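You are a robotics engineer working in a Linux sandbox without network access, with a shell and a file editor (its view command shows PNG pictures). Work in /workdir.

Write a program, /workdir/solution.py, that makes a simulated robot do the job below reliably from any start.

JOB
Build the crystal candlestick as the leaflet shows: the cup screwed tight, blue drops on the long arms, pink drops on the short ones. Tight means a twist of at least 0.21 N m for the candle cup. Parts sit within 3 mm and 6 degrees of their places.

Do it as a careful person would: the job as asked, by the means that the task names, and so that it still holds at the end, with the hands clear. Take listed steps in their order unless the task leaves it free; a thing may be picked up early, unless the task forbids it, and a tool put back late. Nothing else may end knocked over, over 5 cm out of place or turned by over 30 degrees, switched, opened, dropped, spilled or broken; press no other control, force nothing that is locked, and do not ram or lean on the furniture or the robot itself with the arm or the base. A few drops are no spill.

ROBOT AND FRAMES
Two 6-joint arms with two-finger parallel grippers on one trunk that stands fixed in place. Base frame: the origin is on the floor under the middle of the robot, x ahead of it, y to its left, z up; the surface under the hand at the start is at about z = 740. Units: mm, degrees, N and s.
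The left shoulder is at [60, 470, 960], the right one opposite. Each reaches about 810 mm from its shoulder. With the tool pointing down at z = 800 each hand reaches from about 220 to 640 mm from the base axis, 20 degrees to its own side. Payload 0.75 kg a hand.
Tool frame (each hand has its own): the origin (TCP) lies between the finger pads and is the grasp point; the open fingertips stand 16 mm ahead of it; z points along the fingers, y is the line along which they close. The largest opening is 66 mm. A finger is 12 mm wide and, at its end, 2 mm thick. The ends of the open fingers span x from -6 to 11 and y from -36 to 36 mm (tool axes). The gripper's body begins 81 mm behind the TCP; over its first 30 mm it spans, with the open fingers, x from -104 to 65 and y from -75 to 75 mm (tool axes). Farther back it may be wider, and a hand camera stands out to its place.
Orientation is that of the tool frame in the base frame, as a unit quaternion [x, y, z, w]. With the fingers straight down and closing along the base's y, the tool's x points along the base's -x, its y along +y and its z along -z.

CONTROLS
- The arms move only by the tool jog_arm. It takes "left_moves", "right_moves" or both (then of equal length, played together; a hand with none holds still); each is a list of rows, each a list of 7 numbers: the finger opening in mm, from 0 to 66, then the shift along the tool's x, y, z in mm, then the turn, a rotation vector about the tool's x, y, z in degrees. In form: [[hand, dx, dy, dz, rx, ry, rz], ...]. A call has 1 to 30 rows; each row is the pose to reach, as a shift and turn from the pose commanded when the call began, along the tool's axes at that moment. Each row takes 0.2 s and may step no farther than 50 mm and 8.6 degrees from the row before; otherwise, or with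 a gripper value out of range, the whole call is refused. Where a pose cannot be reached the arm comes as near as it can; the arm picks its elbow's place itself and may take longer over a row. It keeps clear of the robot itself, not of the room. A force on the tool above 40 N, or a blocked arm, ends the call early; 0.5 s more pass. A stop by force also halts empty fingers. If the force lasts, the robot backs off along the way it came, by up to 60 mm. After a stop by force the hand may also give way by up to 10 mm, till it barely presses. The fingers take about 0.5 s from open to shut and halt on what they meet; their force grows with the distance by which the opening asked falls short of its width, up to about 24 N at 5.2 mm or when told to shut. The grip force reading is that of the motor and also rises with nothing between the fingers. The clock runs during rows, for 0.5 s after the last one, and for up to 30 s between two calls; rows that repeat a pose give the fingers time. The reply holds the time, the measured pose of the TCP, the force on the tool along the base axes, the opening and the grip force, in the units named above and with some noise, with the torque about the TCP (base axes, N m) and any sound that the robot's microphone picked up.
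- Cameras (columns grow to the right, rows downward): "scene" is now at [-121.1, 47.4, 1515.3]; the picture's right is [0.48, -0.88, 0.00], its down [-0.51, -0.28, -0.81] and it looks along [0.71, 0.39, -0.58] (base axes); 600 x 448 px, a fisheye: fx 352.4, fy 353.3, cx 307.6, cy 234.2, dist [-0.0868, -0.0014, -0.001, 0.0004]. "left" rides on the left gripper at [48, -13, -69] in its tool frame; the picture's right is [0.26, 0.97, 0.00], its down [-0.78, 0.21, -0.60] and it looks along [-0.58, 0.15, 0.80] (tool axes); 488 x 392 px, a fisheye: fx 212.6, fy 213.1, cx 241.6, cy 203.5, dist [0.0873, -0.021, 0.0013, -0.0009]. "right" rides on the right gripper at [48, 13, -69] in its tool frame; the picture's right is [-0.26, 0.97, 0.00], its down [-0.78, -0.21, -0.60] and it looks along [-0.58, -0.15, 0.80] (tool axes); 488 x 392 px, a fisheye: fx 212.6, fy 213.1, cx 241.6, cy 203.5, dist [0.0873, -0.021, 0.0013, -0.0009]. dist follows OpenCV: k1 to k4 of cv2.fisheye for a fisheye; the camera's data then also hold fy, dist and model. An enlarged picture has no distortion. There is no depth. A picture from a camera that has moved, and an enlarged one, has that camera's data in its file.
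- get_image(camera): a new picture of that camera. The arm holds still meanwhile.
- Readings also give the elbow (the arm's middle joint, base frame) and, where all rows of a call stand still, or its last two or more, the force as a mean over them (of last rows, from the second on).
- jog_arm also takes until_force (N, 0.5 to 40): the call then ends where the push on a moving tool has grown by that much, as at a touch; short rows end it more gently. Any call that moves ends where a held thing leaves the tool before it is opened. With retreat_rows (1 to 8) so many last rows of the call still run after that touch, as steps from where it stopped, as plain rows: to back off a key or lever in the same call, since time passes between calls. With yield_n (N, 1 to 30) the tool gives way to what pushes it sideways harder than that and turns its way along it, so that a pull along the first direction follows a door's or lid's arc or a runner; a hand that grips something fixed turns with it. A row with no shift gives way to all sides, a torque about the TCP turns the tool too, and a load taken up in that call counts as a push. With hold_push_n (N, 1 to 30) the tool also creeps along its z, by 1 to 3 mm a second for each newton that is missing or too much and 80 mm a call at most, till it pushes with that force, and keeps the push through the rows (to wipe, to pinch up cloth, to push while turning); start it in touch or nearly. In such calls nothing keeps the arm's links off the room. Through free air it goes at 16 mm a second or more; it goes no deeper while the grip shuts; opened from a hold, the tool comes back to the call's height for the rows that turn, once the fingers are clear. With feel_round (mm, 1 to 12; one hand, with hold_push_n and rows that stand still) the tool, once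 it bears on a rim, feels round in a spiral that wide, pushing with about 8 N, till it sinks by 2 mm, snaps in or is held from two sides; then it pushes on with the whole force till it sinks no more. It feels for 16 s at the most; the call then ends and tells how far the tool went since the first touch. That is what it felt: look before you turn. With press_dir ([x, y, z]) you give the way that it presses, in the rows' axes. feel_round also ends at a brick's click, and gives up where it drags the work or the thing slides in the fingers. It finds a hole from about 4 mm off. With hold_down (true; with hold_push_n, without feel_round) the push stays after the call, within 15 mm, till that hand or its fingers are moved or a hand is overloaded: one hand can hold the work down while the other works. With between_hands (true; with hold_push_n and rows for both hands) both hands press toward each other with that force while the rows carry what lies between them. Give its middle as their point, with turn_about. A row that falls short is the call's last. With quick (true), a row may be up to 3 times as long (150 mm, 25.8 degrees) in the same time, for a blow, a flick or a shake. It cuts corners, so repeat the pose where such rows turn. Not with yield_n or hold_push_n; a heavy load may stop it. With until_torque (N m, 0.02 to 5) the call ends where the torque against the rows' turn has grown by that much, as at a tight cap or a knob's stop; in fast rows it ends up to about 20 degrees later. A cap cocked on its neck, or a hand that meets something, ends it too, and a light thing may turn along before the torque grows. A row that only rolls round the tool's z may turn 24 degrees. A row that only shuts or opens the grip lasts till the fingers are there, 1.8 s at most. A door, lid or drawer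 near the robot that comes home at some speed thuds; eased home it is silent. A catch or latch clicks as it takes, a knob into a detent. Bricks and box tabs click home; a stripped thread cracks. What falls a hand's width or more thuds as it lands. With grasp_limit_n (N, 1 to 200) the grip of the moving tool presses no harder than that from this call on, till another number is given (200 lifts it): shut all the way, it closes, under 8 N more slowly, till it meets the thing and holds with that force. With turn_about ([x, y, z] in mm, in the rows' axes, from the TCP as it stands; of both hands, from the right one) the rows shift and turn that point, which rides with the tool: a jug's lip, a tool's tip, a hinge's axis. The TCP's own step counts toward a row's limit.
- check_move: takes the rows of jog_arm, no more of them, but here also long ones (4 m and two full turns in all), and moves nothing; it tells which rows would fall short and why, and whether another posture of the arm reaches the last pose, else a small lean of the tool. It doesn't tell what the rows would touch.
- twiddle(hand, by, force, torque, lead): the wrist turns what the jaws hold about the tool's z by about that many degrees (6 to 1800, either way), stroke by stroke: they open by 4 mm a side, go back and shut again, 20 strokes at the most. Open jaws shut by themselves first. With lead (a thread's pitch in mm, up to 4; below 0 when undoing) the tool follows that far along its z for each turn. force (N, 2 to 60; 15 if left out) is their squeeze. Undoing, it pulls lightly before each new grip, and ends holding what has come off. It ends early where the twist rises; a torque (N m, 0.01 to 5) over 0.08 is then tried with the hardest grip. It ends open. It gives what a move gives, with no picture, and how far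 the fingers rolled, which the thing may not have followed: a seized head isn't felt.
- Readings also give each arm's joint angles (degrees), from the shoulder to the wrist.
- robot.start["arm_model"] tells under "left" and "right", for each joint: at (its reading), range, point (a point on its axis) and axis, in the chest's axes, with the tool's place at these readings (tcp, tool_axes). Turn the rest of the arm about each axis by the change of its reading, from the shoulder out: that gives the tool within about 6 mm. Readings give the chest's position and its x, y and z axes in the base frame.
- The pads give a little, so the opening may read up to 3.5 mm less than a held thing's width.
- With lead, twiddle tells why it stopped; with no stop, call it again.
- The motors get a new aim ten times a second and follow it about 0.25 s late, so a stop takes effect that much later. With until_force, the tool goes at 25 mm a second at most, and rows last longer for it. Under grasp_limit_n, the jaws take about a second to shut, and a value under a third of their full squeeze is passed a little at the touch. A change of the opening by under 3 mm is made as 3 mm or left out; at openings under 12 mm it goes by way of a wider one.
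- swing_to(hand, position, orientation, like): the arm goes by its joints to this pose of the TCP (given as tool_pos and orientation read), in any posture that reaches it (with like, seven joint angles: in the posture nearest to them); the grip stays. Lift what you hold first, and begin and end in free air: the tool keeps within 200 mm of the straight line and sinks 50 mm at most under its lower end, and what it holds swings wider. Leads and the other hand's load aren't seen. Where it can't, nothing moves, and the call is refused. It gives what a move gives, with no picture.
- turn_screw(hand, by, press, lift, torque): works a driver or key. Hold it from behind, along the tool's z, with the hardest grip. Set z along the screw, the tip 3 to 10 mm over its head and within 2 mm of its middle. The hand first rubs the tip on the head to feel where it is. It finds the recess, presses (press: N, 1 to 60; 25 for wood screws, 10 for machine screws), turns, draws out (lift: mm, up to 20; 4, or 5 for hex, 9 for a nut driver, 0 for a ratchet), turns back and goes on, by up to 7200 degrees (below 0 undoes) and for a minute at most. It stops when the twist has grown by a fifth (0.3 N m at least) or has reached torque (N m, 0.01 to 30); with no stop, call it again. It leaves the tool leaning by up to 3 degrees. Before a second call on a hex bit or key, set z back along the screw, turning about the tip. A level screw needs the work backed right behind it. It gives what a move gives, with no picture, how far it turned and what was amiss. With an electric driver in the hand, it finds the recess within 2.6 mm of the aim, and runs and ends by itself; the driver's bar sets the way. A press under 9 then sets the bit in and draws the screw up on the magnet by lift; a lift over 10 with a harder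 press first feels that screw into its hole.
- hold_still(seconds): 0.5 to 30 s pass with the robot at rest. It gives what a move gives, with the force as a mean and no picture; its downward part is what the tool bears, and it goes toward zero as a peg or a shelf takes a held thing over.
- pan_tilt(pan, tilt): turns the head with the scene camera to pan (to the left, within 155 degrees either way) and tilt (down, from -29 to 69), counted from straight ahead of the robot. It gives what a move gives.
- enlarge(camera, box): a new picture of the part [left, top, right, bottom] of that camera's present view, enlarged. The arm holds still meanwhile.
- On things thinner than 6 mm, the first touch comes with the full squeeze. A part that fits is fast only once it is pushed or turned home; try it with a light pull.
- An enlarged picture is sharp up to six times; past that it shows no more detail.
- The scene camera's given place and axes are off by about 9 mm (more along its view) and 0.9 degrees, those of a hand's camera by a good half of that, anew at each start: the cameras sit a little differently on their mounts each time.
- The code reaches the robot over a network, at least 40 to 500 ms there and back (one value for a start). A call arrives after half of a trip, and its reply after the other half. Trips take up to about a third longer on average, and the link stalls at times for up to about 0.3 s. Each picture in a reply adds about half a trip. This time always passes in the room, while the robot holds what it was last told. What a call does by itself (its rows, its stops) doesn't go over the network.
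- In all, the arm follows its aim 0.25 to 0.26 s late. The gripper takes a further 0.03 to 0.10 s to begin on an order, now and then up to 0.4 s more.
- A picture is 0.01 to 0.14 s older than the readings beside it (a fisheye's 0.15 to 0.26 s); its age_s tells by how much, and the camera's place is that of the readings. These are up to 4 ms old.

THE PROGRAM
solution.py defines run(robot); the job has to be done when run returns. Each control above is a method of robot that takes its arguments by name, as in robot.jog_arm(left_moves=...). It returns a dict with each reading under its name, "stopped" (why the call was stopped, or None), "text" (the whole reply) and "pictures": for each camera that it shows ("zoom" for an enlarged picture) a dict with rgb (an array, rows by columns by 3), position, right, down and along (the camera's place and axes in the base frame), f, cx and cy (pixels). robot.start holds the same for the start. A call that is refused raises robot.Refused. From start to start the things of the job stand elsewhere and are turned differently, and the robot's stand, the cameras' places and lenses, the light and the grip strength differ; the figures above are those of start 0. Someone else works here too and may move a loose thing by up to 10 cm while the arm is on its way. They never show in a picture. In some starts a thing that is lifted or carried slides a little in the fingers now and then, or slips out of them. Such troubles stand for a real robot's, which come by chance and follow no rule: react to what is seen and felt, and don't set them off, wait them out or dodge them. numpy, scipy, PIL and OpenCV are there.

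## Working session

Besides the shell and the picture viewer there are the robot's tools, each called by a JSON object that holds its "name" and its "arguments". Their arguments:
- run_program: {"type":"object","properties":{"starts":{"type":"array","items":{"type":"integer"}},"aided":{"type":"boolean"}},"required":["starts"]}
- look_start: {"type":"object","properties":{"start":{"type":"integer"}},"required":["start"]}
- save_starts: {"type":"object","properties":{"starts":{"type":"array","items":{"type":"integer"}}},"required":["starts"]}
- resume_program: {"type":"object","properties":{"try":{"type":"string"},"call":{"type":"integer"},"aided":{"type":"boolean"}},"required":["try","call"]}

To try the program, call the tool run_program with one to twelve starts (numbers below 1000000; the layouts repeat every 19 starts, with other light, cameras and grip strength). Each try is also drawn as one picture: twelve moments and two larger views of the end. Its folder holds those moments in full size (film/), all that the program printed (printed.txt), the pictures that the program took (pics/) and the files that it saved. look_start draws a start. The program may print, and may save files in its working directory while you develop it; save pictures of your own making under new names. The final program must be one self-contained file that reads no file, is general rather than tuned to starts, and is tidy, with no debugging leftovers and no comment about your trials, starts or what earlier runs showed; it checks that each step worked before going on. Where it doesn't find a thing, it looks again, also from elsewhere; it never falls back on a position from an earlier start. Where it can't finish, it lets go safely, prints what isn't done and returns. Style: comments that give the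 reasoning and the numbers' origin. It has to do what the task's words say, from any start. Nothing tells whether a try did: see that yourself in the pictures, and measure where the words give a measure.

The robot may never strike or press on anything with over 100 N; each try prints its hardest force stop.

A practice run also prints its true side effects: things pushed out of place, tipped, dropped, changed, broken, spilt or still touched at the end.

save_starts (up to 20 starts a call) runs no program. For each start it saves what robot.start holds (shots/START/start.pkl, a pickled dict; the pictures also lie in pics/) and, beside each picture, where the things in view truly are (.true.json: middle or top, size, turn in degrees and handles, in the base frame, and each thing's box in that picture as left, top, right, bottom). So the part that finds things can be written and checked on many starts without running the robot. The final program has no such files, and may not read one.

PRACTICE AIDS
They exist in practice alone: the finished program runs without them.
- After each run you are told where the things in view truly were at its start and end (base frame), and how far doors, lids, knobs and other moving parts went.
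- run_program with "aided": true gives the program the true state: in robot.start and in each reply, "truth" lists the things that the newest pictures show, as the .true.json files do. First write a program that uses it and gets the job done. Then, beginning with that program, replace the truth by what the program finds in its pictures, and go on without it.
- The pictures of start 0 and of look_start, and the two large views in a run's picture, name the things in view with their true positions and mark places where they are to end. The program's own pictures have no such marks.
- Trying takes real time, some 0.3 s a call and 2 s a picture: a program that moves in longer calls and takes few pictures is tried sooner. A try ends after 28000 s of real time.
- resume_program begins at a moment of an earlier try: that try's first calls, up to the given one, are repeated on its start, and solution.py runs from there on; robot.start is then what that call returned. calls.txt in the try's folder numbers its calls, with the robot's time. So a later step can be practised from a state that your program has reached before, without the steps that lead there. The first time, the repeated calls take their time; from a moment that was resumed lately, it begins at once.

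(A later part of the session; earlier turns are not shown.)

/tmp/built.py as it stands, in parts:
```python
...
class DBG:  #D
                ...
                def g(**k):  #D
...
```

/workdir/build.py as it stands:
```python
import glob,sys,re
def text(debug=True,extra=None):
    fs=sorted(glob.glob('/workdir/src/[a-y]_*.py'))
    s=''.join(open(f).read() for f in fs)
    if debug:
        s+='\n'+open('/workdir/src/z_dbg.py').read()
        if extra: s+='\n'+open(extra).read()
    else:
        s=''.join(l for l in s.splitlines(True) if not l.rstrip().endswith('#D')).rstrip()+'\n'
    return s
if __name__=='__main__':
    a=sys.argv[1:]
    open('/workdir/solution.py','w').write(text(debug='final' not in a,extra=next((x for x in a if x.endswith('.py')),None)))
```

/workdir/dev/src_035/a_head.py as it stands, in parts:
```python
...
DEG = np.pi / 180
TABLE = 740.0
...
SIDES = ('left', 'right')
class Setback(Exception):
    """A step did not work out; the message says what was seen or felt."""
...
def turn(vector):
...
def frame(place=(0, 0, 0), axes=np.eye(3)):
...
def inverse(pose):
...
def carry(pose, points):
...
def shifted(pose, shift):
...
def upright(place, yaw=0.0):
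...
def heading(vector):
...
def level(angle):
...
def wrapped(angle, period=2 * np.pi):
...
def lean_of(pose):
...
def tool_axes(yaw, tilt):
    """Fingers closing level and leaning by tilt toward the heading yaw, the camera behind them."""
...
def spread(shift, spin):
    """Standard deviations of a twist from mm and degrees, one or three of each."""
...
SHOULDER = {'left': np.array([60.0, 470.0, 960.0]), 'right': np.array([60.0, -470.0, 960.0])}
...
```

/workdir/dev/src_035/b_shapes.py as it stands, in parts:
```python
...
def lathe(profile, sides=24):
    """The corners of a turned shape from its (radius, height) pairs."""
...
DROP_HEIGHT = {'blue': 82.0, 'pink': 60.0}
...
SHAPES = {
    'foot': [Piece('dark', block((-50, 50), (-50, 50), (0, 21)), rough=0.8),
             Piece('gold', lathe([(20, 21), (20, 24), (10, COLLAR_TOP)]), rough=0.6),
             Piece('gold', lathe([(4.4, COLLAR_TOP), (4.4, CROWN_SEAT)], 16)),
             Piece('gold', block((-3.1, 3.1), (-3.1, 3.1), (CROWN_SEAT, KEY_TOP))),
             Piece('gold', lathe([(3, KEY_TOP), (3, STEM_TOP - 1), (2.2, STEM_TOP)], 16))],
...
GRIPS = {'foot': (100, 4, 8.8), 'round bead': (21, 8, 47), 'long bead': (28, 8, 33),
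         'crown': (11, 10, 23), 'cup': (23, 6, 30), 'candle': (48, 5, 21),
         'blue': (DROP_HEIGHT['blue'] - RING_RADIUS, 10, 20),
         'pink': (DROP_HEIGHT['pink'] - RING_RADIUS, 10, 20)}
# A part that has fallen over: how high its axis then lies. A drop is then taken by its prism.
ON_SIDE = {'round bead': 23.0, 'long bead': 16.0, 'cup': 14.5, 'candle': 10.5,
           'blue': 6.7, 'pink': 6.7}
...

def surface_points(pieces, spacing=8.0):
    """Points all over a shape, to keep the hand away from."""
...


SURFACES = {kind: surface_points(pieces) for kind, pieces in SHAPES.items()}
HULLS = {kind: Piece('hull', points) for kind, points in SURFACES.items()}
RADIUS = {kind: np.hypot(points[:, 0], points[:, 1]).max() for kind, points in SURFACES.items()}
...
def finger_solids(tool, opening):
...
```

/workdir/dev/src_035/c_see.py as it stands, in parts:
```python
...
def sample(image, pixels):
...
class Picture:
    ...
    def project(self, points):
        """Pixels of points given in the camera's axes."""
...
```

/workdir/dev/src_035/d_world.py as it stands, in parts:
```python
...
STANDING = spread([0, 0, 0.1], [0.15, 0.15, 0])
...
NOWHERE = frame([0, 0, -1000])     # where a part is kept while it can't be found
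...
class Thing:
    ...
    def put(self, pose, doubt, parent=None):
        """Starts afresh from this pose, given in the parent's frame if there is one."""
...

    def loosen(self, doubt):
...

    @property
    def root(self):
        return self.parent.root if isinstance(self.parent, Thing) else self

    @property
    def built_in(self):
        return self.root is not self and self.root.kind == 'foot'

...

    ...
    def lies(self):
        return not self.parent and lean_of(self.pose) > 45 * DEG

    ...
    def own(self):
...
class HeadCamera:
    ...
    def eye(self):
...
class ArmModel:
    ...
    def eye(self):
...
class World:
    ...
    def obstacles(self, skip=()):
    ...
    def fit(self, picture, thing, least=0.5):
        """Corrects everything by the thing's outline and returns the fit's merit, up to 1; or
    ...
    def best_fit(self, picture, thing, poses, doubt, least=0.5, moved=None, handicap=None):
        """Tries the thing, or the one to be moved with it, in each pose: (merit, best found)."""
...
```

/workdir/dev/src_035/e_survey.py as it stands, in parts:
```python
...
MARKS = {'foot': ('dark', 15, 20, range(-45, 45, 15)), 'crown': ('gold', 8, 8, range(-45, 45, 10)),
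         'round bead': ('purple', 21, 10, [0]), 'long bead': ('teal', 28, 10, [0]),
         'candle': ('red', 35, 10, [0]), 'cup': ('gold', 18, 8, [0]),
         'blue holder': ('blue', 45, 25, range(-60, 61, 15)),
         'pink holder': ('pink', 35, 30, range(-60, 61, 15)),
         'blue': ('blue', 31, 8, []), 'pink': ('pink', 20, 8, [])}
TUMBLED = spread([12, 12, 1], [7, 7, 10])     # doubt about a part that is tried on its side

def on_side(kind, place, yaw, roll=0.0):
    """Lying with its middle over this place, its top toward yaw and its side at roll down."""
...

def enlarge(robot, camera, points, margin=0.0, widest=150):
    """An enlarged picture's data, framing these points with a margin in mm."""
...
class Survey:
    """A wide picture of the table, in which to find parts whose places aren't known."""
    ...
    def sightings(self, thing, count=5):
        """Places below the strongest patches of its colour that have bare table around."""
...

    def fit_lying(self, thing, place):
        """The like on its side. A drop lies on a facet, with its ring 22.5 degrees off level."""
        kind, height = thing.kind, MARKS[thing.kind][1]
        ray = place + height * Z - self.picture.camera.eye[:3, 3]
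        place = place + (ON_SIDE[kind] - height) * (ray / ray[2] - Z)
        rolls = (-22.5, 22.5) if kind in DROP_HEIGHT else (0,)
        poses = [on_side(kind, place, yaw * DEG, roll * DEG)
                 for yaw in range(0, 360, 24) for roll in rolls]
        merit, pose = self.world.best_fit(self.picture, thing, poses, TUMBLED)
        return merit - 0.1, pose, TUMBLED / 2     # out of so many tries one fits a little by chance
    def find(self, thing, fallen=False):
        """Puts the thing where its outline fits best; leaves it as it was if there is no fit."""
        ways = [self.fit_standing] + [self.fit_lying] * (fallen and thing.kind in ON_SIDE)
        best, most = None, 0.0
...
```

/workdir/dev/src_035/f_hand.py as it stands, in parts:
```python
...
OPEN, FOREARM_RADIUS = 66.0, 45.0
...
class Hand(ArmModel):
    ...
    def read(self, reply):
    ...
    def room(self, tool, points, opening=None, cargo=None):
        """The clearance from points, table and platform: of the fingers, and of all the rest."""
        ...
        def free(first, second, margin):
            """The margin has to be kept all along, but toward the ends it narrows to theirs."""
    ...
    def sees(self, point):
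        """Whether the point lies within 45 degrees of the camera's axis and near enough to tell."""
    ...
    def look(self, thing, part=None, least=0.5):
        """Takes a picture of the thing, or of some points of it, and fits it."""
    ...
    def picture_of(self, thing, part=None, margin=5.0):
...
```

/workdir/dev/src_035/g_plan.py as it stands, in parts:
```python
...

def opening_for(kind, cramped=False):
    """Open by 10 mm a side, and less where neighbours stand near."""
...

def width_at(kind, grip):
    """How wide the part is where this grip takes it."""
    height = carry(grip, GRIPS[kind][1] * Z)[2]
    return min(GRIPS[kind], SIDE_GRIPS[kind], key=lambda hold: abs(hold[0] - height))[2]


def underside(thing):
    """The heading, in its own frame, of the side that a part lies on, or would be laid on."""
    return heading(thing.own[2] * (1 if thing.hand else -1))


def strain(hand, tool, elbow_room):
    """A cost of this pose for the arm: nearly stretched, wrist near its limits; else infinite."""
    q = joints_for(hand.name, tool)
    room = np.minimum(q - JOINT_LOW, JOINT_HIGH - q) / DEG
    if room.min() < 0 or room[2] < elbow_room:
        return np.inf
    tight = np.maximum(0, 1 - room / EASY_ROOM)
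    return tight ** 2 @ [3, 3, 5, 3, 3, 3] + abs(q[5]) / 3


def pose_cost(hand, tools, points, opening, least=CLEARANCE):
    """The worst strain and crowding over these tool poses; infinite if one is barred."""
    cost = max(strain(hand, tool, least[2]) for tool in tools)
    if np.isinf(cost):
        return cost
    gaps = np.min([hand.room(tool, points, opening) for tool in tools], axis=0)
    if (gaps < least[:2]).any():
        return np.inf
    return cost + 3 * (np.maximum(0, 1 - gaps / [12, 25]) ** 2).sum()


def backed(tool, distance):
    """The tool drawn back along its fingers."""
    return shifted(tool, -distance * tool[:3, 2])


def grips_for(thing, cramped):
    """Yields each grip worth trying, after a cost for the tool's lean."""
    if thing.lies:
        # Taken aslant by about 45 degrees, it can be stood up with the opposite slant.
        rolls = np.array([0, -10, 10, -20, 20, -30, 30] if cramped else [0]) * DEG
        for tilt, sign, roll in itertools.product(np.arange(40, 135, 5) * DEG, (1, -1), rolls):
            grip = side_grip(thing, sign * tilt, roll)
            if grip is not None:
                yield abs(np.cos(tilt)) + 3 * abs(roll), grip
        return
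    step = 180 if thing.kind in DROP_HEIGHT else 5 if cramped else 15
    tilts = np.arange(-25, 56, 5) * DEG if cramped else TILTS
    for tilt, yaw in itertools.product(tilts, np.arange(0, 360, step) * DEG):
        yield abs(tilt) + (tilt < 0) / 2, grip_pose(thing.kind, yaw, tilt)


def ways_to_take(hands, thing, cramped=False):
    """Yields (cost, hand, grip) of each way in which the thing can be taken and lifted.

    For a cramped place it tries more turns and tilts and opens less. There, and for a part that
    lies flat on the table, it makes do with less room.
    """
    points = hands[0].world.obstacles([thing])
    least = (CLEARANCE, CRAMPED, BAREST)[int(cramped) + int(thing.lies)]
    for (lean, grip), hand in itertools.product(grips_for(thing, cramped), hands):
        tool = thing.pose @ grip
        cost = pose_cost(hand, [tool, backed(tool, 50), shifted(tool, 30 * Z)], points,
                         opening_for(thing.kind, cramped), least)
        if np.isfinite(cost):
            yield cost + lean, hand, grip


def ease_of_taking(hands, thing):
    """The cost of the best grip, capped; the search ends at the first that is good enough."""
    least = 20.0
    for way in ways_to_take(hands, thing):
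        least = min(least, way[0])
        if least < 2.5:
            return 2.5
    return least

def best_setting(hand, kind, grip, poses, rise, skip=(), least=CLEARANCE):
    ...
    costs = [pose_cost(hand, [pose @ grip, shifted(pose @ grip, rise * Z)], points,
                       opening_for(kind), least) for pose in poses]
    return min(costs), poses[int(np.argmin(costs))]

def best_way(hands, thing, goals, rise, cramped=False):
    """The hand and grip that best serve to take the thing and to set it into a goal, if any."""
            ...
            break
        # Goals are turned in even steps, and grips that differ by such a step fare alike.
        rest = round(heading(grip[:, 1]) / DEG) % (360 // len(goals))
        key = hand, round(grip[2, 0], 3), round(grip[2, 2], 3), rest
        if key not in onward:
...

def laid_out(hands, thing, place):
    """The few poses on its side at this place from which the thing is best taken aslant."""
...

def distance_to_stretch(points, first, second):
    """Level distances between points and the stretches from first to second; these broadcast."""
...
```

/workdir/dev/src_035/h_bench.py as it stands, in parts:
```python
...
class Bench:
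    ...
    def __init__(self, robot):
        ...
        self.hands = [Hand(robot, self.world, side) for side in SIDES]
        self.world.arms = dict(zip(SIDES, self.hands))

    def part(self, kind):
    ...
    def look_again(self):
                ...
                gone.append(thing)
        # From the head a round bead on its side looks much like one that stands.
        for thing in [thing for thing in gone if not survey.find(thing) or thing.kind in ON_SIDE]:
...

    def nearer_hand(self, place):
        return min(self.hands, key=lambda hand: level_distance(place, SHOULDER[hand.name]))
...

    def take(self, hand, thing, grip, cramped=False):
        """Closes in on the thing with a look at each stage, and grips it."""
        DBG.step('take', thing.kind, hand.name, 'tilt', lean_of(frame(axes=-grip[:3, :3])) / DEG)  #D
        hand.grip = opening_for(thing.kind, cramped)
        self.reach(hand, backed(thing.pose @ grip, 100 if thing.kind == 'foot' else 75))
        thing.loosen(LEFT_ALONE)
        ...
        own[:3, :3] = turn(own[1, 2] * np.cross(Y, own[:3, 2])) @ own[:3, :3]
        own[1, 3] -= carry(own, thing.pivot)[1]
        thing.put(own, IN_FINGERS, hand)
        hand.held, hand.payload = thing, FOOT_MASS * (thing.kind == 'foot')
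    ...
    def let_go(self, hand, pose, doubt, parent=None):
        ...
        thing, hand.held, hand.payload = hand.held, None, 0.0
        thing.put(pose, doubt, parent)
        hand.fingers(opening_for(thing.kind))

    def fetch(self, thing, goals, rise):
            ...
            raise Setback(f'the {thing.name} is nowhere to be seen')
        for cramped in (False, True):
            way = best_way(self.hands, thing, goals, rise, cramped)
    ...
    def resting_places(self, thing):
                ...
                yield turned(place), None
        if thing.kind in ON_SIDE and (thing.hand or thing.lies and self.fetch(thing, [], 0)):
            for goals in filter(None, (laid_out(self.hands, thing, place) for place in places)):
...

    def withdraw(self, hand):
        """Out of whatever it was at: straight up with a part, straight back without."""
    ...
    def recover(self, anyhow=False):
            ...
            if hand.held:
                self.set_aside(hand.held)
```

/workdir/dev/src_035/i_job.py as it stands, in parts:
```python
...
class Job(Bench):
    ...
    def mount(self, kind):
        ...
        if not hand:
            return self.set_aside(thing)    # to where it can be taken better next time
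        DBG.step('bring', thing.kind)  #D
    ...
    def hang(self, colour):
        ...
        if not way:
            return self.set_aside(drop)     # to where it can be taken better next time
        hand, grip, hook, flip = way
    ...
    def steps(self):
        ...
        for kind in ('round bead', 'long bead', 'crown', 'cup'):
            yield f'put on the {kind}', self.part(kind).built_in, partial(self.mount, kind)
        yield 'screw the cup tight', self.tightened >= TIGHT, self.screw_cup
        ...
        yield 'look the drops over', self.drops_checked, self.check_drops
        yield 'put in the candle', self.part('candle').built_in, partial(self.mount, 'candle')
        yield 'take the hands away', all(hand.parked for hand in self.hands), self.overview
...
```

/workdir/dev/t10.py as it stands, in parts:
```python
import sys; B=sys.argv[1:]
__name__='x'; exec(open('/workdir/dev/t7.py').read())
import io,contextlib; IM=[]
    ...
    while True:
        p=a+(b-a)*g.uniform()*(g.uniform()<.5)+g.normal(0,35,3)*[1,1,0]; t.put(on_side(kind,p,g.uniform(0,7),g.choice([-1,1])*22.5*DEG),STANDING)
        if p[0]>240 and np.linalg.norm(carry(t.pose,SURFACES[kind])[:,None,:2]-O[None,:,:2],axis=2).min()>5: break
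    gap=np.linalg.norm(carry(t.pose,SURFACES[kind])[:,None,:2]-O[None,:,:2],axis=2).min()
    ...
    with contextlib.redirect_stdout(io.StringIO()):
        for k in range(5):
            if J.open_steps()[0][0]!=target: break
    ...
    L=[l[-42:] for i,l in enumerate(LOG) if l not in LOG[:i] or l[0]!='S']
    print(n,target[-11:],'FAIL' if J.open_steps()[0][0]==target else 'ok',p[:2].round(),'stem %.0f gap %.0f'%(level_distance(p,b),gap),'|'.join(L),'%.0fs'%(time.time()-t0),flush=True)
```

View /workdir/runs/039_start72/film.png

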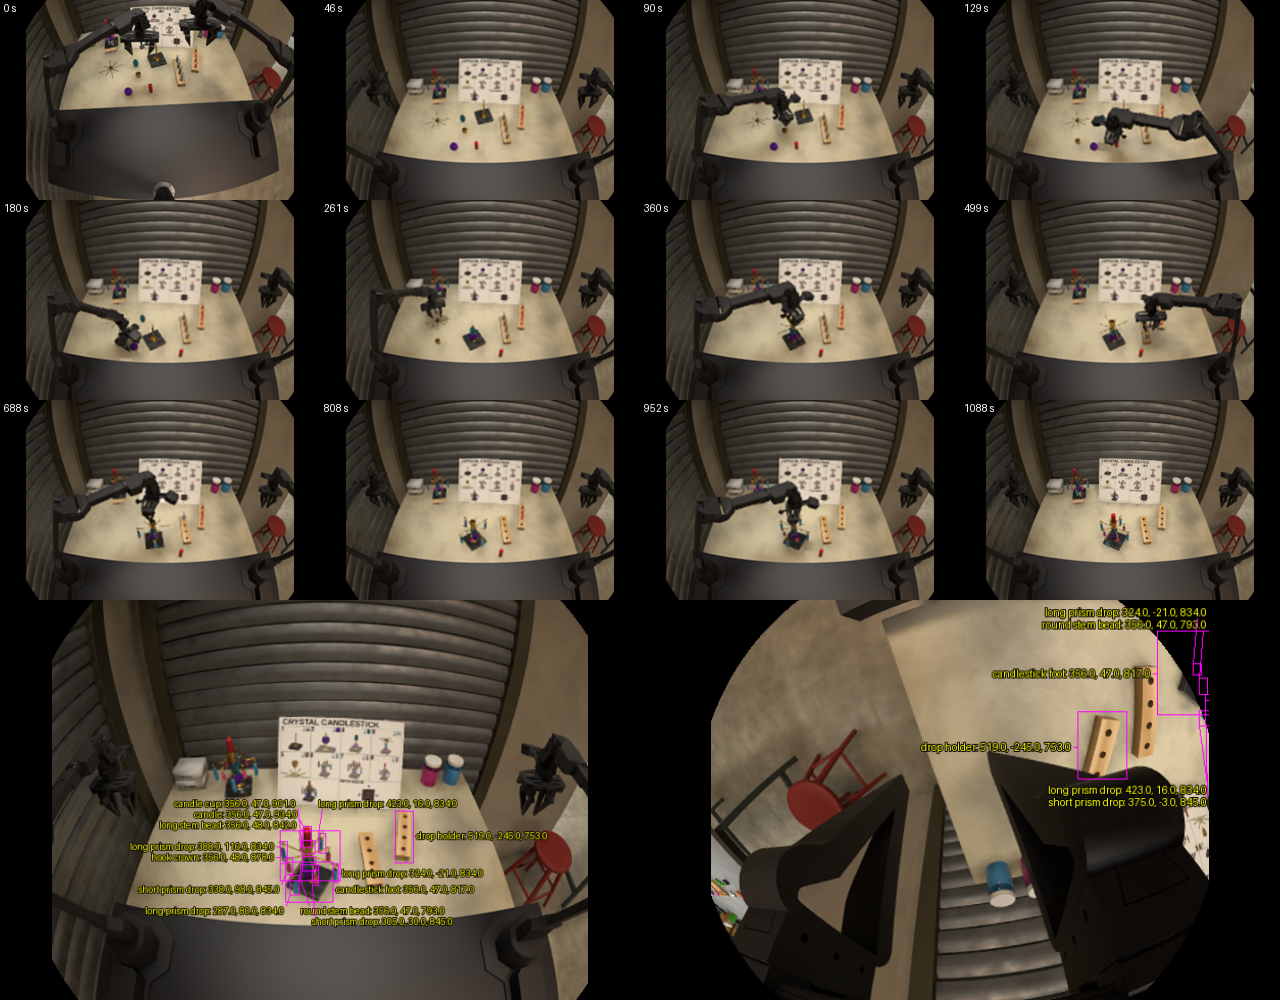

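```bash
cd /workdir && cat > /tmp/e1.py <<'EOF'
import sys; sys.path.insert(0,'/workdir')
from sub import *
cut('b_shapes.py',"# A part that has fallen over:","def surface_points",'''# The like for a part that has fallen over; a drop is then taken by its prism.
SIDE_GRIPS = {**GRIPS, 'cup': (19, 6, 30),
              **{colour: (top - 35, 10, 13.4) for colour, top in DROP_HEIGHT.items()}}
# How a fallen part can come to rest: the leans of its axis (degrees) that its profile allows.
LEANS = {'round bead': (90, 65, 35), 'long bead': (90,), 'cup': (88, 71, 180), 'candle': (90,),
         'blue': (90,), 'pink': (90,)}


''')
sub('b_shapes.py',"SURFACES = {kind","""CORNERS = {kind: np.vstack([piece.corners for piece in pieces]) for kind, pieces in SHAPES.items()}
HEIGHT = {kind: corners[:, 2].max() for kind, corners in CORNERS.items()}
SURFACES = {kind""")
sub('d_world.py',"lean_of(self.pose) > 45 * DEG","lean_of(self.pose) > 20 * DEG")
sub('d_world.py',"""    @property
    def yaw(self):""","""    @property
    def middle(self):
        return carry(self.pose, HEIGHT[self.kind] / 2 * Z)

    @property
    def yaw(self):""")
cut('e_survey.py',"def on_side(","def enlarge(",'''def tumbled(kind, place, lean, yaw, roll=0.0):
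    """Resting over this place, with its top leaning toward yaw and its side at roll beneath."""
    pose = frame(axes=turn(yaw * Z) @ turn(lean * Y)) @ upright(-MARKS[kind][1] * Z, -roll)
    return shifted(pose, place - carry(pose, CORNERS[kind])[:, 2].min() * Z)


# The round bead's outline is much the same however it lies, so its bore has to tell: these are the
# (lean, yaw) to try, and two rings on its end, just inside and outside the bore's 6 mm radius.
BORE_WAYS = DEG * np.array([(0, 0), *itertools.product(LEANS['round bead'], range(0, 360, 3))])
BORE_RINGS = lathe([(4.3, 21), (7.7, 21)], 16).reshape(2, 16, 3)


def bore_contrast(picture, middle):
    """For each of BORE_WAYS: by how much the bore would be darker than the bead all round it, at
    an end that is turned to the camera."""
    view, shade = inverse(picture.camera.eye), np.log(picture.rgb.max(2) + 0.02)
    contrast = np.zeros(len(BORE_WAYS))
    for (k, (lean, yaw)), end in itertools.product(enumerate(BORE_WAYS), (1, -1)):
        pose = view @ frame(middle, end * turn(yaw * Z) @ turn(lean * Y))
        rings = carry(pose, BORE_RINGS)
        facing = -pose[:3, 2] @ rings[0, 0] / np.linalg.norm(rings[0, 0])
        inside, outside = sample(shade, picture.project(rings))
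        contrast[k] += max(0, facing - 0.15) * np.clip(outside - inside, -1, 0.4).mean()
    return contrast


''')
cut('e_survey.py',"    def fit_lying(","        merit, pose = self.world.best_fit(self.picture, thing, poses, TUMBLED)",'''    def fit_lying(self, thing, place):
        """The like fallen over. A drop lies on a facet, with its ring 22.5 degrees off level."""
        kind, height = thing.kind, MARKS[thing.kind][1]
        ray = place + height * Z - self.picture.camera.eye[:3, 3]
        place = place + (RADIUS[kind] - height) * (ray / ray[2] - Z)
        rolls = (-22.5, 22.5) if kind in DROP_HEIGHT else (0,)
        poses = [tumbled(kind, place, *np.radians(angles))
                 for angles in itertools.product(LEANS[kind], range(0, 360, 24), rolls)]
''')
sub('e_survey.py',"thing.kind in ON_SIDE","thing.kind in LEANS")

cut('g_plan.py',"def opening_for(","def underside(",'''def width_at(kind, grip):
    """How wide the part is where this grip takes it."""
    if abs(grip[2, 1]) > 0.7:
        return HEIGHT[kind]
    height = carry(grip, GRIPS[kind][1] * Z)[2]
    return min(GRIPS[kind], SIDE_GRIPS[kind], key=lambda hold: abs(hold[0] - height))[2]


def opening_for(kind, grip=None, cramped=False):
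    """Open by 10 mm a side, and less where neighbours stand near."""
    width = GRIPS[kind][2] if grip is None else width_at(kind, grip)
    return min(OPEN, width + (9 if cramped else 14 if kind in DROP_HEIGHT else 20))


def grip_pose(kind, yaw, tilt, grips=GRIPS):
    """The tool's pose in the part's frame."""
    height, ahead, _ = grips[kind]
    axes = tool_axes(yaw, tilt)
    return frame(height * Z - ahead * axes[:, 2], axes)


def end_grip(kind, yaw, sign):
    """The like with the pads on the part's two ends."""
    return frame(HEIGHT[kind] / 2 * Z - GRIPS[kind][1] * level(yaw),
                 tool_axes(yaw, 90 * DEG) @ turn(sign * 90 * DEG * Z))


def over_table(kind, pose, grip):
    """The grip on a part that lies in this pose, drawn back till the fingertips are 3 mm over the
    table; None if they then no longer reach 2 mm past its axis."""
    fingers = finger_solids(grip, opening_for(kind, grip, cramped=True))
    tips = np.vstack([carry(finger, piece.corners) for piece, finger in fingers[::2]])
    back = max(0.0, TABLE + 3.1 - carry(pose, tips)[:, 2].min()) / -(pose @ grip)[2, 2]
    past = (tips - back * grip[:3, 2]) @ level(heading(grip[:, 2]))
    return backed(grip, back) if past.max() > 2 else None


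''')
cut('g_plan.py',"def grips_for(","def ease_of_taking(",'''def grips_for(thing, cramped):
    """Yields each grip worth trying on a part that stands, after a cost for the tool's lean."""
    step = 180 if thing.kind in DROP_HEIGHT else 5 if cramped else 15
    tilts = np.arange(-25, 56, 5) * DEG if cramped else TILTS
    for tilt, yaw in itertools.product(tilts, np.arange(0, 360, step) * DEG):
        yield abs(tilt) + (tilt < 0) / 2, grip_pose(thing.kind, yaw, tilt)


def grips_for_lying(thing, cramped):
    """The like for a fallen part. Taken aslant by about 45 degrees, it can be turned by a right
    angle and set down with the opposite slant. If its side is blocked, its ends may be free."""
    kind, pose = thing.kind, thing.pose
    yaws, tilts = underside(thing) + np.arange(0, 360, 10) * DEG, np.arange(5, 136, 5) * DEG
    grips = [(0, grip_pose(kind, yaw, sign * tilt, SIDE_GRIPS))
             for yaw, sign, tilt in itertools.product(yaws, (1, -1), tilts)]
    if cramped and HEIGHT[kind] + 9 <= OPEN:
        grips += [(1, end_grip(kind, yaw, sign)) for yaw in yaws for sign in (1, -1)]
    for cost, grip in grips:
        slope, steepness = abs(pose[2] @ grip[:, 1]), -pose[2] @ grip[:, 2]
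        if steepness > np.cos(52 * DEG) and slope < np.sin((32 if cramped else 4) * DEG):
            grip = over_table(kind, pose, grip)
            if grip is not None:
                yield cost + np.arccos(min(steepness, 1)) + 3 * slope, grip


def ways_to_take(hands, thing, cramped=0):
    """Yields (cost, hand, grip) of each way in which the thing can be taken and lifted.

    For a place that is cramped (1) or very cramped (2) it tries more turns and tilts and opens
    less. There, and for a part that lies flat on the table, it makes do with less room.
    """
    points = hands[0].world.obstacles([thing])
    least = (CLEARANCE, CRAMPED, BAREST)[min(2, cramped + thing.lies)]
    grips = (grips_for_lying if thing.lies else grips_for)(thing, cramped)
    for (lean, grip), hand in itertools.product(grips, hands):
        tool = thing.pose @ grip
        cost = pose_cost(hand, [tool, backed(tool, 50), shifted(tool, 30 * Z)], points,
                         opening_for(thing.kind, grip, cramped), least)
        if np.isfinite(cost):
            yield cost + lean, hand, grip


''')
sub('g_plan.py',"opening_for(kind), least) for pose in poses]","opening_for(kind, grip), least) for pose in poses]")
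sub('g_plan.py',"goals, rise, cramped=False):","goals, rise, cramped):")
sub('g_plan.py',"        key = hand, round(grip[2, 0], 3), round(grip[2, 2], 3), rest","        key = hand, rest, *grip[2, :3].round(3)")
cut('g_plan.py',"def laid_out(","def distance_to_stretch(",'''def laid_out(hands, thing, place, choosy):
    """Its poses on its side at this place: all, or the few from which it is best taken aslant."""
    kind, under, points = thing.kind, underside(thing), hands[0].world.obstacles([thing])
    poses = [tumbled(kind, place, 90 * DEG, yaw * DEG, under) for yaw in range(0, 360, 20)]
    if not choosy:
        return poses
    grip = over_table(kind, poses[0], grip_pose(kind, under, 50 * DEG, SIDE_GRIPS))
    costs = [min(pose_cost(hand, [pose @ grip, backed(pose @ grip, 50)], points, opening_for(kind),
                           CRAMPED) for hand in hands) for pose in poses]
    return [pose for pose, cost in zip(poses, costs) if cost < min(costs) + 1.5]


''')

sub('h_bench.py',"        self.world.arms = dict(zip(SIDES, self.hands))\n","        self.world.arms, self.last_taken = dict(zip(SIDES, self.hands)), None\n")
cut('h_bench.py',"        # From the head a round bead","    def nearer_hand(",'''        lost = [thing for thing in gone if not survey.find(thing)]
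        # Only from close by can it be told whether a part has fallen over.
        for thing in self.loose():
            if thing in lost or (thing.kind in LEANS and thing in gone + [self.last_taken]):
                self.search(thing, survey)

    def search(self, thing, survey):
        """With the hands' cameras: where it was, where the head sees its colour, then all over."""
        DBG.step('search', thing.kind)  #D
        spots = [thing.place] * (not thing.missing) + list(survey.sightings(thing, 2))
        for spot in spots + list(SEARCH_SPOTS):
            hand = self.nearer_hand(spot)
            for tool in viewpoints(hand, spot, 220)[:4:3]:
                self.reach(hand, tool)
                seen = (not thing.missing and hand.sees(thing.place) and hand.look(thing)
                        or Survey(self.world, hand.picture(spot[None], 170)).find(thing, True))
                if seen and (thing.kind not in LEANS or self.examine(thing)):
                    return
        thing.put(NOWHERE, STANDING)

    def examine(self, thing):
        """Tells from close by whether the thing stands or how it lies."""
        middle, bead = thing.middle, thing.kind == 'round bead'
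        hand, contrast = self.nearer_hand(middle), np.zeros(len(BORE_WAYS))
        for number, tool in enumerate(varied(hand, viewpoints(hand, middle, 110), 2 + 3 * bead)):
            self.reach(hand, tool)
            if not (number or Survey(self.world, hand.picture(middle[None], 70)).find(thing, True)):
                return False
            thing.loosen(spread(3 * bead, 0))     # its outline is only about right as yet
            picture = hand.picture_of(thing)
            if self.world.fit(picture, thing) and bead:
                contrast += bore_contrast(picture, thing.middle)
                DBG.say('   bore', BORE_WAYS[contrast.argmax()] / DEG, contrast.max().round(2), 'upright', contrast[0].round(2), 'others', contrast[(abs(wrapped(BORE_WAYS - BORE_WAYS[contrast.argmax()], np.pi)) > 20 * DEG).any(1)].max().round(2))  #D
        pose = thing.pose
        if bead:
            place = np.r_[thing.middle[:2], TABLE]
            pose = tumbled(thing.kind, place, *BORE_WAYS[contrast.argmax()])
        thing.put(pose, LET_GO + spread([0, 0, 0.5], 0))
        DBG.say('   examined', thing.kind, 'lean', lean_of(pose) / DEG, 'toward', heading(pose[:, 2]) / DEG, DBG.true(thing))  #D
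        return True

''')
sub('h_bench.py',"    def take(self, hand, thing, grip, cramped=False):","    def take(self, hand, thing, grip, cramped=0):")
sub('h_bench.py',"        hand.grip = opening_for(thing.kind, cramped)\n","        hand.grip, self.last_taken = opening_for(thing.kind, grip, cramped), thing\n")
sub('h_bench.py',"        own[1, 3] -= carry(own, thing.pivot)[1]\n","        own[1, 3] -= carry(own, thing.pivot if abs(own[1, 2]) < 0.7 else HEIGHT[thing.kind] / 2 * Z)[1]\n")
sub('h_bench.py',"""        thing.put(pose, doubt, parent)
        hand.fingers(opening_for(thing.kind))""","""        opening = opening_for(thing.kind, inverse(thing.own))
        thing.put(pose, doubt, parent)
        hand.fingers(opening)""")
sub('h_bench.py',"for cramped in (False, True):","for cramped in range(3):")
cut('h_bench.py',"        if thing.kind in ON_SIDE and (thing.hand","    def withdraw(",'''        if thing.kind in LEANS and (thing.hand or thing.lies and self.fetch(thing, [], 0)):
            for choosy, place in itertools.product((True, False), places):
                if goals := laid_out(self.hands, thing, place, choosy):
                    yield goals, None

    def set_aside(self, *things):
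        """Takes the first of these that allows it to the best resting place that a grip allows."""
        for thing in things:
            for goals, holder in self.resting_places(thing):
                hand = thing.hand or self.fetch(thing, goals, 35)
                if hand and np.isfinite(best_setting(hand, thing.kind, inverse(thing.own), goals,
                                                     35, least=CRAMPED)[0]):
                    return self.set_down(hand, goals, holder)
            if thing.hand:
                break
        raise Setback(f'there is no way to set the {things[0].name} aside')

    def make_way(self, thing):
        """Moves the thing to where it can be taken better, or else a part that hems it in."""
        gaps = {other: level_distance(other.middle, thing.middle) - RADIUS[other.kind]
                for other in self.loose()
                if other is not thing and other.kind in ELBOW_ROOM and not other.missing}
        self.set_aside(thing, *sorted((other for other in gaps if gaps[other] < 110), key=gaps.get))

''')
sub('h_bench.py',"""                self.set_aside(hand.held)
""","""                self.set_aside(hand.held)
                self.look_again()
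""")
sub('i_job.py',"            return self.set_aside(thing)    # to where it can be taken better next time","            return self.make_way(thing)")
sub('i_job.py',"            return self.set_aside(drop)     # to where it can be taken better next time","            return self.make_way(drop)")
EOF
python3 /tmp/e1.py && python3 build.py && python3 -c "import solution" ; python3 --version; cat dev/lib.py; cat dev/t7.py
```

```text
Python 3.13.15
import sys,pickle,json,time
sys.path.insert(0,'/workdir')
import build
open('/tmp/built.py','w').write(build.text())
exec(compile(build.text(),'/tmp/built.py','exec'))
np.set_printoptions(suppress=True,linewidth=170,precision=2)
def show(ims,cols=4,size=330,f='/tmp/a.png'):
    ims=[cv2.resize(i,(size,int(size*i.shape[0]/i.shape[1])),interpolation=cv2.INTER_AREA) for i in ims]
    h=max(i.shape[0] for i in ims); ims=[np.pad(i,((0,h-i.shape[0]),(0,0),(0,0))) for i in ims]
    while len(ims)%cols: ims.append(ims[0]*0)
    cv2.imwrite(f,np.vstack([np.hstack(ims[i:i+cols]) for i in range(0,len(ims),cols)]))
KIND={'candlestick foot':'foot','round stem bead':'round bead','long stem bead':'long bead','hook crown':'crown','candle':'candle','long prism drop':'blue','short prism drop':'pink','candle cup':'cup','drop holder':'holder'}
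def true_things(n):
    d=json.load(open('/workdir/shots/%d/pics/000_scene.true.json'%n)); d=d if isinstance(d,list) else d['things']
    return [(KIND[t['name']],upright([t['centre'][0],t['centre'][1],t['foot_top_z'][0]],(t['yaw']+(90 if t['name']=='drop holder' else 0))*DEG)) for t in d if t['name'] in KIND]
import zlib,base64,glob
class Fake:
    class Refused(Exception): pass
def ck(run,call):
    d=glob.glob('/workdir/runs/%s*'%run)[0]
    job,number=DBG.load(Fake(),base64.b64encode(zlib.compress(open('%s/ck%s.pkl'%(d,call),'rb').read())))
    return job
def pk(run,name): return pickle.load(open(glob.glob('/workdir/runs/%s*'%run)[0]+'/%s.pkl'%name,'rb'))
# random layouts through the planner only
import sys; A=sys.argv[1:]
exec(open('/workdir/dev/lib.py').read())
S=pickle.load(open('/workdir/shots/0/start.pkl','rb'))
class R:
    start=S
    class Refused(Exception): pass
RANGE={'blue holder':((350,575),(-235,-20),28),'pink holder':((375,530),(-335,-160),22),'foot':((330,585),(-65,200),180),'crown':((375,585),(115,415),180)}
LOG=[]
class Sim(Job):
    def take(s,hand,thing,grip,cramped=False):
        if cramped: LOG.append('cramped '+thing.kind)
        if thing.lies: LOG.append('side %s %d'%(hand.name[0],np.sign(-grip[2,0])*round(np.arccos(-grip[2,2])/DEG)))
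        thing.put(inverse(grip),IN_FINGERS,hand); hand.held=thing; hand.q=hand.wanted=joints_for(hand.name,frame([400,0,900],tool_axes(0,0)))
    def set_down(s,hand,goals,holder=None):
        t=hand.held; g=s.choose_goal(hand,goals,30); t.put(inverse(holder.pose)@g if holder else g,STANDING,holder); hand.held=None; LOG.append(('hole ' if holder else 'laid ' if t.lies else 'down ')+t.kind[:5])
    def aim_at_stem(s,*a): pass
    def lower(s,*a): return True
    def let_go(s,hand,pose,doubt,parent=None): t,hand.held=hand.held,None; t.put(pose,doubt,parent)
    def sight_candlestick(s,*a,**k): pass
    def confirm(s,*a): pass
    def screw_cup(s): s.tightened=.3
    def turn_candlestick(s,a): f=s.part('foot'); f.put(upright(f.place,f.yaw-a),STANDING); LOG.append('t%d'%round(a/DEG))
    def thread(s,*a): pass
    def release_drop(s,hand,seat): s.let_go(hand,seat,ON_HOOK,s.part('crown'))
    def centre_drop(s,*a): pass
    def check_drops(s): s.drops_checked=True
    def recover(s,a):
        for h in s.hands:
            if h.held: s.set_aside(h.held)
    def overview(s):
        for h in s.hands: h.parked=True
    def attempt(s,name,action):
        try: action()
        except Setback as e: LOG.append('SETBACK %s: %s'%(name,e)); return False
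        return True
Hand.move=lambda *a,**k:None
DBG.say=DBG.step=DBG.mark=DBG.final=classmethod(lambda *a:None)
def layout(seed):
    J=Sim(R); W=J.world; g=np.random.default_rng(seed); done=[]
    if seed<19:
        TT=true_things(seed)
        for k,T in TT:
            if k=='holder': c=min((t for t in TT if t[0] in DROP_HEIGHT),key=lambda t:np.linalg.norm(t[1][:2,3]-T[:2,3]))[0]; W.all(c+' holder')[0].put(T,STANDING)
            elif k not in DROP_HEIGHT: W.all(k)[0].put(T,STANDING)
    else:
      dx=g.uniform(-25,10)
      for k in ['blue holder','pink holder','foot','crown','round bead','long bead','cup','candle']:
        xs,ys,a=RANGE.get(k,((270,622),(-340,260),180)); t=J.part(k)
        while True:
            t.put(upright([g.uniform(*xs)+dx,g.uniform(*ys),TABLE],g.uniform(-a,a)*DEG),STANDING); P=carry(t.pose,SURFACES[k])[:,:2]
            if min(level_distance(t.place,s) for s in SHOULDER.values())<(696 if k not in RANGE else 666 if k=='foot' else 636) and all(np.linalg.norm(P[:,None]-Q[None],axis=2).min()>20 for Q in done): done.append(P); break
    back=max(max(t.place[0] for t in W.things)+45,640); x,y=GRID[...,0],GRID[...,1]; J.table=(x>back-440)&(x>220)&(x<back)&(y>-400)&(y<480)
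    slope=(x>=back)&(x<back+170)&(abs(y)<440); W.clutter=(GRID+(10+1.6*(x-back))[...,None]*Z)[::3,::4][slope[::3,::4]]
    return J
def draw(W,n):
    im=np.full((560,900,3),255,np.uint8); P=lambda p:np.c_[450-p[:,1],760-p[:,0]].round().astype(np.int32)
    for s in SIDES: cv2.circle(im,tuple(int(v) for v in P(SHOULDER[s][None])[0]),570,(200,200,200),2)
    C={'gold':(0,170,220),'dark':(60,60,60),'purple':(200,0,150),'teal':(170,170,0),'blue':(255,80,0),'pink':(180,130,255),'red':(0,0,255),'wood':(150,190,210)}
    for t in W.things:
        for pc,pose in t.solids(): cv2.fillConvexPoly(im,cv2.convexHull(P(carry(pose,pc.corners))),C[pc.colour])
    cv2.putText(im,str(n),(10,60),0,2,(0,0,0),4); cv2.rectangle(im,(0,0),(899,559),(0,0,0),2); return im
if __name__=='__main__':
  import io,contextlib
  for n in eval(A[0]):
    J=layout(n); LOG.clear(); t0=time.time()
    with contextlib.redirect_stdout(io.StringIO()): J.build()
    L=[l for i,l in enumerate(LOG) if l not in LOG[:i] or l[0]=='t']
    print(n,'FAIL' if J.open_steps() else 'ok',J.site[:2],'|'.join(L),'%.0fs'%(time.time()-t0),flush=True)
```

```bash
cd /workdir && cat > /tmp/e2.py <<'EOF'
import sys; sys.path.insert(0,'/workdir')
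from sub import *
sub('g_plan.py','''def width_at(kind, grip):
    """How wide the part is where this grip takes it."""
    if abs(grip[2, 1]) > 0.7:
''','''def by_ends(grip):
    """Whether the fingers close along the part's axis; a grip is the tool's pose in its frame."""
    return abs(grip[2, 1]) > 0.7


def width_at(kind, grip):
    """How wide the part is where this grip takes it."""
    if by_ends(grip):
''')
sub('g_plan.py','''    """The tool's pose in the part's frame."""
''','''    """With the pads on the part's sides."""
''')
sub('g_plan.py','''    """The like with the pads on the part's two ends."""''','''    """With the pads on the part's two ends."""''')
sub('g_plan.py',"""            break
        # Goals are turned""","""            break
        if by_ends(grip):
            continue
        # Goals are turned""")
sub('h_bench.py',"        own[1, 3] -= carry(own, thing.pivot if abs(own[1, 2]) < 0.7 else HEIGHT[thing.kind] / 2 * Z)[1]\n","        own[1, 3] -= carry(own, HEIGHT[thing.kind] / 2 * Z if by_ends(grip) else thing.pivot)[1]\n")
sub('/workdir/dev/t7.py',"""        if cramped: LOG.append('cramped '+thing.kind)
        if thing.lies: LOG.append('side %s %d'%(hand.name[0],np.sign(-grip[2,0])*round(np.arccos(-grip[2,2])/DEG)))""","""        if cramped: LOG.append('cr%d '%cramped+thing.kind[:5])
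        if thing.lies: LOG.append('ENDS' if by_ends(grip) else 'side %s %d'%(hand.name[0],np.sign(-grip[2,0])*round(np.arccos(-grip[2,2])/DEG)))""")
s=open('/workdir/dev/t10.py').read().replace('ON_SIDE','LEANS').replace("on_side(kind,p,g.uniform(0,7),g.choice([-1,1])*22.5*DEG)","tumbled(kind,p,lean*DEG,g.uniform(0,7),g.choice([-1,1])*22.5*DEG)").replace("    while True:","    lean=g.choice(LEANS[kind])\n    while True:").replace("min()>5: break","min()>1: break").replace("'stem %.0f gap %.0f'%(level_distance(p,b),gap)","'lean %d stem %.0f gap %.0f'%(lean,level_distance(p,b),gap)").replace("range(5)","range(7)")
open('/workdir/dev/t10.py','w').write(s)
EOF
python3 /tmp/e2.py && (python3 dev/t7.py "range(19)" > /tmp/o1.txt 2>&1 & timeout 550 python3 dev/t10.py "range(36)" > /tmp/o2.txt 2>&1; wait; cut -c1-150 /tmp/o1.txt; cut -c1-220 /tmp/o2.txt)
```

```text
0 ok [320.  65.] down cup|down candl|down foot|t45|t90|t75|t75|t75 30s
1 ok [320.  35.] down cup|down candl|down foot|t105|t45|t90 25s
2 ok [305. 140.] down cup|down foot|t60|t135|t90 19s
3 ok [305. 125.] down foot|t75|t90|t90|t60|t90|t90 24s
4 ok [305.  40.] down foot|t90|t90|t45|t90 18s
5 ok [310. 115.] down round|down cup|down foot|t75|t90|t90|t60|t90|t90 20s
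6 ok [305.  45.] down cup|down foot|t90|t90|t45|t90 25s
7 ok [305. 170.] down round|down cup|down candl|down foot|t90|t120|t90|t90 19s
8 ok [330.  65.] down foot|t75|t75|t90|t90 15s
9 ok [320. 125.] down round|down foot|cr1 long |t45|t90|t90|t60|t90|t90 27s
10 ok [305.  45.] down long |down foot|t75|t90|t45|t90 29s
11 ok [320.  65.] down candl|down foot|t30|t90|t90|t60|t90|t90 33s
12 ok [305. 105.] down round|down cup|down foot|t225|t105|t90 17s
13 ok [315. 115.] down long |down cup|down foot|t75|t105|t60|t75|t90|t90 27s
14 ok [320.  65.] down round|down foot|t75|t90|t60|t90|t90 24s
15 ok [360.  60.] down cup|down candl|down foot|t60|t90|t90|t60|t90|t60 38s
16 ok [305.  50.] down foot|t60|t90|t90|t60|t90 35s
17 ok [325.  65.] down foot|t105|t90|t60|t90|t90 28s
18 ok [305.  20.] down foot|cr1 round|t75|t105|t120 19s
0  round bead ok [544.  62.] lean 35 stem 224 gap 72 cr1 round|side l -55 2s
1 e long bead ok [ 637. -184.] lean 90 stem 385 gap 11 cr1 long |side r -65 1s
2  on the cup ok [380. 293.] lean 180 stem 170 gap 100 side l -135|laid cup|side l 55 28s
3  the candle ok [357. -38.] lean 90 stem 172 gap 40 side l -75 1s
4 blue drop 3 ok [ 575. -168.] lean 90 stem 341 gap 16 cr1 blue|side r 120|laid blue|t105|side r 65 23s
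5 pink drop 3 ok [ 531. -210.] lean 90 stem 393 gap 4 cr1 pink|side r -55|laid pink|t75|side r -60 19s
6  round bead ok [308. 157.] lean 65 stem 112 gap 35 side l -60 1s
7 e long bead ok [ 316. -225.] lean 90 stem 395 gap 49 cr1 long |side r 60 3s
8  on the cup ok [318. -19.] lean 180 stem 85 gap 18 cr1 cup|side r -130|laid cup|side r -80 31s
9  the candle FAIL [294.  37.] lean 90 stem 91 gap 17 e: there is no way to set the candle aside 277s
```

```bash
cd /workdir && cat > /tmp/e3.py <<'EOF'
import sys; sys.path.insert(0,'/workdir')
from sub import *
sub('h_bench.py',"""        for thing in things:
            for goals, holder""","""        for thing in things:
            if not (thing.hand or any(ways_to_take(self.hands, thing, 2))):
                continue
            for goals, holder""")
EOF
python3 /tmp/e3.py; cat > dev/t11.py <<'EOF'
# planner only: a part is moved by up to 10 cm (mode w) or falls (mode f) just before its step
import sys; B=sys.argv[1:]
__name__='x'; exec(open('/workdir/dev/t7.py').read())
import io,contextlib,copy; IM=[]
def state(J): return [(t.base,t.parent) for t in J.world.things],J.tightened,J.drops_checked
def restore(J,s):
    for t,(b,p) in zip(J.world.things,s[0]): t.base,t.parent=b,p
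    J.tightened,J.drops_checked=s[1:]
    for h in J.hands: h.held=None
tot=Counter()
for n in eval(B[0]):
    g=np.random.default_rng(n); J=layout(n%19); W=J.world
    for kind in ['round bead','long bead','crown','cup','candle']:
        target='put in the candle' if kind=='candle' else 'put on the '+kind
        with contextlib.redirect_stdout(io.StringIO()):
            while J.open_steps()[0][0]!=target: J.attempt(*J.open_steps()[0])
        s=state(J); t=J.part(kind); a,b=t.place.copy(),J.part('foot').place; O=W.obstacles([t]); O=O[O[:,2]<TABLE+HEIGHT[kind]+5]
        for rep in range(int(B[2])):
            while True:
                if B[1]=='w' or kind=='crown': lean=0; p=a+g.uniform(40,100)*level(g.uniform(0,7)); t.put(upright(p,g.uniform(0,7)),STANDING)
                else: lean=g.choice(LEANS[kind]); p=a+(b-a)*g.uniform()+g.normal(0,35,3)*[1,1,0]; t.put(tumbled(kind,p,lean*DEG,g.uniform(0,7)),STANDING)
                gap=np.linalg.norm(carry(t.pose,SURFACES[kind])[:,None,:2]-O[None,:,:2],axis=2).min(); inside=abs(carry(inverse(J.part('foot').pose),p)[:2]).max()<50
                if p[0]>220+RADIUS[kind] and gap>(8 if B[1]=='w' else 2) and not inside: break
            LOG.clear(); t0=time.time()
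            with contextlib.redirect_stdout(io.StringIO()):
                for k in range(7):
                    if J.open_steps()[0][0]!=target: break
                    if not J.attempt(*J.open_steps()[0]):
                        if not any(h.held for h in J.hands): break
                        J.attempt('rec',partial(J.recover,0))
            L=[l[-30:] for i,l in enumerate(LOG) if l not in LOG[:i] or l[0]!='S']; ok=J.open_steps()[0][0]!=target; tot[kind,ok]+=1
            if not ok or (B[1]=='w' and (len(L)>1 or 'cr2' in str(L))) or len(L)>5 or 'ENDS' in L: print(n,kind,'ok' if ok else 'FAIL',p[:2].round(),'lean %d stem %.0f gap %.0f reach %.0f'%(lean,level_distance(p,b),gap,min(level_distance(p,s) for s in SHOULDER.values())),'|'.join(L),'%.0fs'%(time.time()-t0),flush=True)
            restore(J,s)
print(sorted(tot.items()))
EOF
(timeout 570 python3 dev/t11.py "range(0,10)" w 4 > /tmp/o1.txt 2>&1 & timeout 570 python3 dev/t11.py "range(10,19)" w 4 > /tmp/o2.txt 2>&1; wait; cut -c1-220 /tmp/o1.txt /tmp/o2.txt)
```

```text
0 round bead FAIL [651.  16.] lean 0 stem 335 gap 16 reach 745 ay to set the round bead aside 3s
3 cup FAIL [ 684. -109.] lean 0 stem 445 gap 8 reach 720 is no way to set the cup aside 2s
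9 long bead FAIL [ 658. -181.] lean 0 stem 456 gap 10 reach 665 way to set the long bead aside 5s
9 long bead FAIL [650. -43.] lean 0 stem 370 gap 24 reach 728 way to set the long bead aside 3s
[(('candle', True), 40), (('crown', True), 40), (('cup', False), 1), (('cup', True), 39), (('long bead', False), 2), (('long bead', True), 38), (('round bead', False), 1), (('round bead', True), 39)]
17 cup FAIL [632.   8.] lean 0 stem 313 gap 13 reach 736 is no way to set the cup aside 1s
18 round bead FAIL [ 699. -116.] lean 0 stem 417 gap 16 reach 731 ay to set the round bead aside 1s
[(('candle', True), 36), (('crown', True), 36), (('cup', False), 1), (('cup', True), 35), (('long bead', True), 36), (('round bead', False), 1), (('round bead', True), 35)]
```

```bash
cd /workdir && (timeout 575 python3 dev/t11.py "range(0,10)" f 2 > /tmp/o1.txt 2>&1 & timeout 575 python3 dev/t11.py "range(10,19)" f 2 > /tmp/o2.txt 2>&1; wait; cut -c1-220 /tmp/o1.txt /tmp/o2.txt)
```

```text
3 candle FAIL [289.  38.] lean 90 stem 88 gap 9 reach 489 no way to set the candle aside 4s
4 candle FAIL [427.  20.] lean 90 stem 124 gap 17 reach 581 no way to set the candle aside 3s
10 cup ok [ 365. -132.] lean 88 stem 187 gap 2 reach 455 cr1 cup|ENDS|laid cup|side r 60 37s
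10 cup FAIL [349. -42.] lean 180 stem 97 gap 26 reach 517 is no way to set the cup aside 3s
12 long bead ok [549. -74.] lean 90 stem 303 gap 47 reach 630 cr1 long |ENDS|laid long |side r 60 31s
12 candle FAIL [364.  87.] lean 90 stem 62 gap 2 reach 489 no way to set the candle aside 3s
13 long bead FAIL [253. 151.] lean 90 stem 72 gap 2 reach 373 way to set the long bead aside 4s
13 cup FAIL [259.   9.] lean 71 stem 120 gap 50 reach 503 is no way to set the cup aside 8s
13 cup FAIL [277. -57.] lean 180 stem 176 gap 44 reach 466 is no way to set the cup aside 3s
13 candle FAIL [387. 209.] lean 90 stem 118 gap 24 reach 418 no way to set the candle aside 2s
14 cup FAIL [380.  32.] lean 180 stem 68 gap 3 reach 542 is no way to set the cup aside 3s
14 candle FAIL [362. -13.] lean 90 stem 88 gap 6 reach 548 no way to set the candle aside 4s
```

```bash
cd /workdir && pgrep -af "dev/t1" ; diff -rq src dev/src_035; ls runs | tail -3; cut -c1-200 /tmp/o1.txt /tmp/o2.txt; python3 build.py && python3 -c "import solution; print('ok')"
```

```text
Files src/b_shapes.py and dev/src_035/b_shapes.py differ
Files src/d_world.py and dev/src_035/d_world.py differ
Files src/e_survey.py and dev/src_035/e_survey.py differ
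Files src/g_plan.py and dev/src_035/g_plan.py differ
Files src/h_bench.py and dev/src_035/h_bench.py differ
Files src/i_job.py and dev/src_035/i_job.py differ
038_start70
039_start72
039_start73
3 candle FAIL [289.  38.] lean 90 stem 88 gap 9 reach 489 no way to set the candle aside 4s
4 candle FAIL [427.  20.] lean 90 stem 124 gap 17 reach 581 no way to set the candle aside 3s
10 cup ok [ 365. -132.] lean 88 stem 187 gap 2 reach 455 cr1 cup|ENDS|laid cup|side r 60 37s
10 cup FAIL [349. -42.] lean 180 stem 97 gap 26 reach 517 is no way to set the cup aside 3s
12 long bead ok [549. -74.] lean 90 stem 303 gap 47 reach 630 cr1 long |ENDS|laid long |side r 60 31s
12 candle FAIL [364.  87.] lean 90 stem 62 gap 2 reach 489 no way to set the candle aside 3s
13 long bead FAIL [253. 151.] lean 90 stem 72 gap 2 reach 373 way to set the long bead aside 4s
13 cup FAIL [259.   9.] lean 71 stem 120 gap 50 reach 503 is no way to set the cup aside 8s
13 cup FAIL [277. -57.] lean 180 stem 176 gap 44 reach 466 is no way to set the cup aside 3s
13 candle FAIL [387. 209.] lean 90 stem 118 gap 24 reach 418 no way to set the candle aside 2s
14 cup FAIL [380.  32.] lean 180 stem 68 gap 3 reach 542 is no way to set the cup aside 3s
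14 candle FAIL [362. -13.] lean 90 stem 88 gap 6 reach 548 no way to set the candle aside 4s
ok
```

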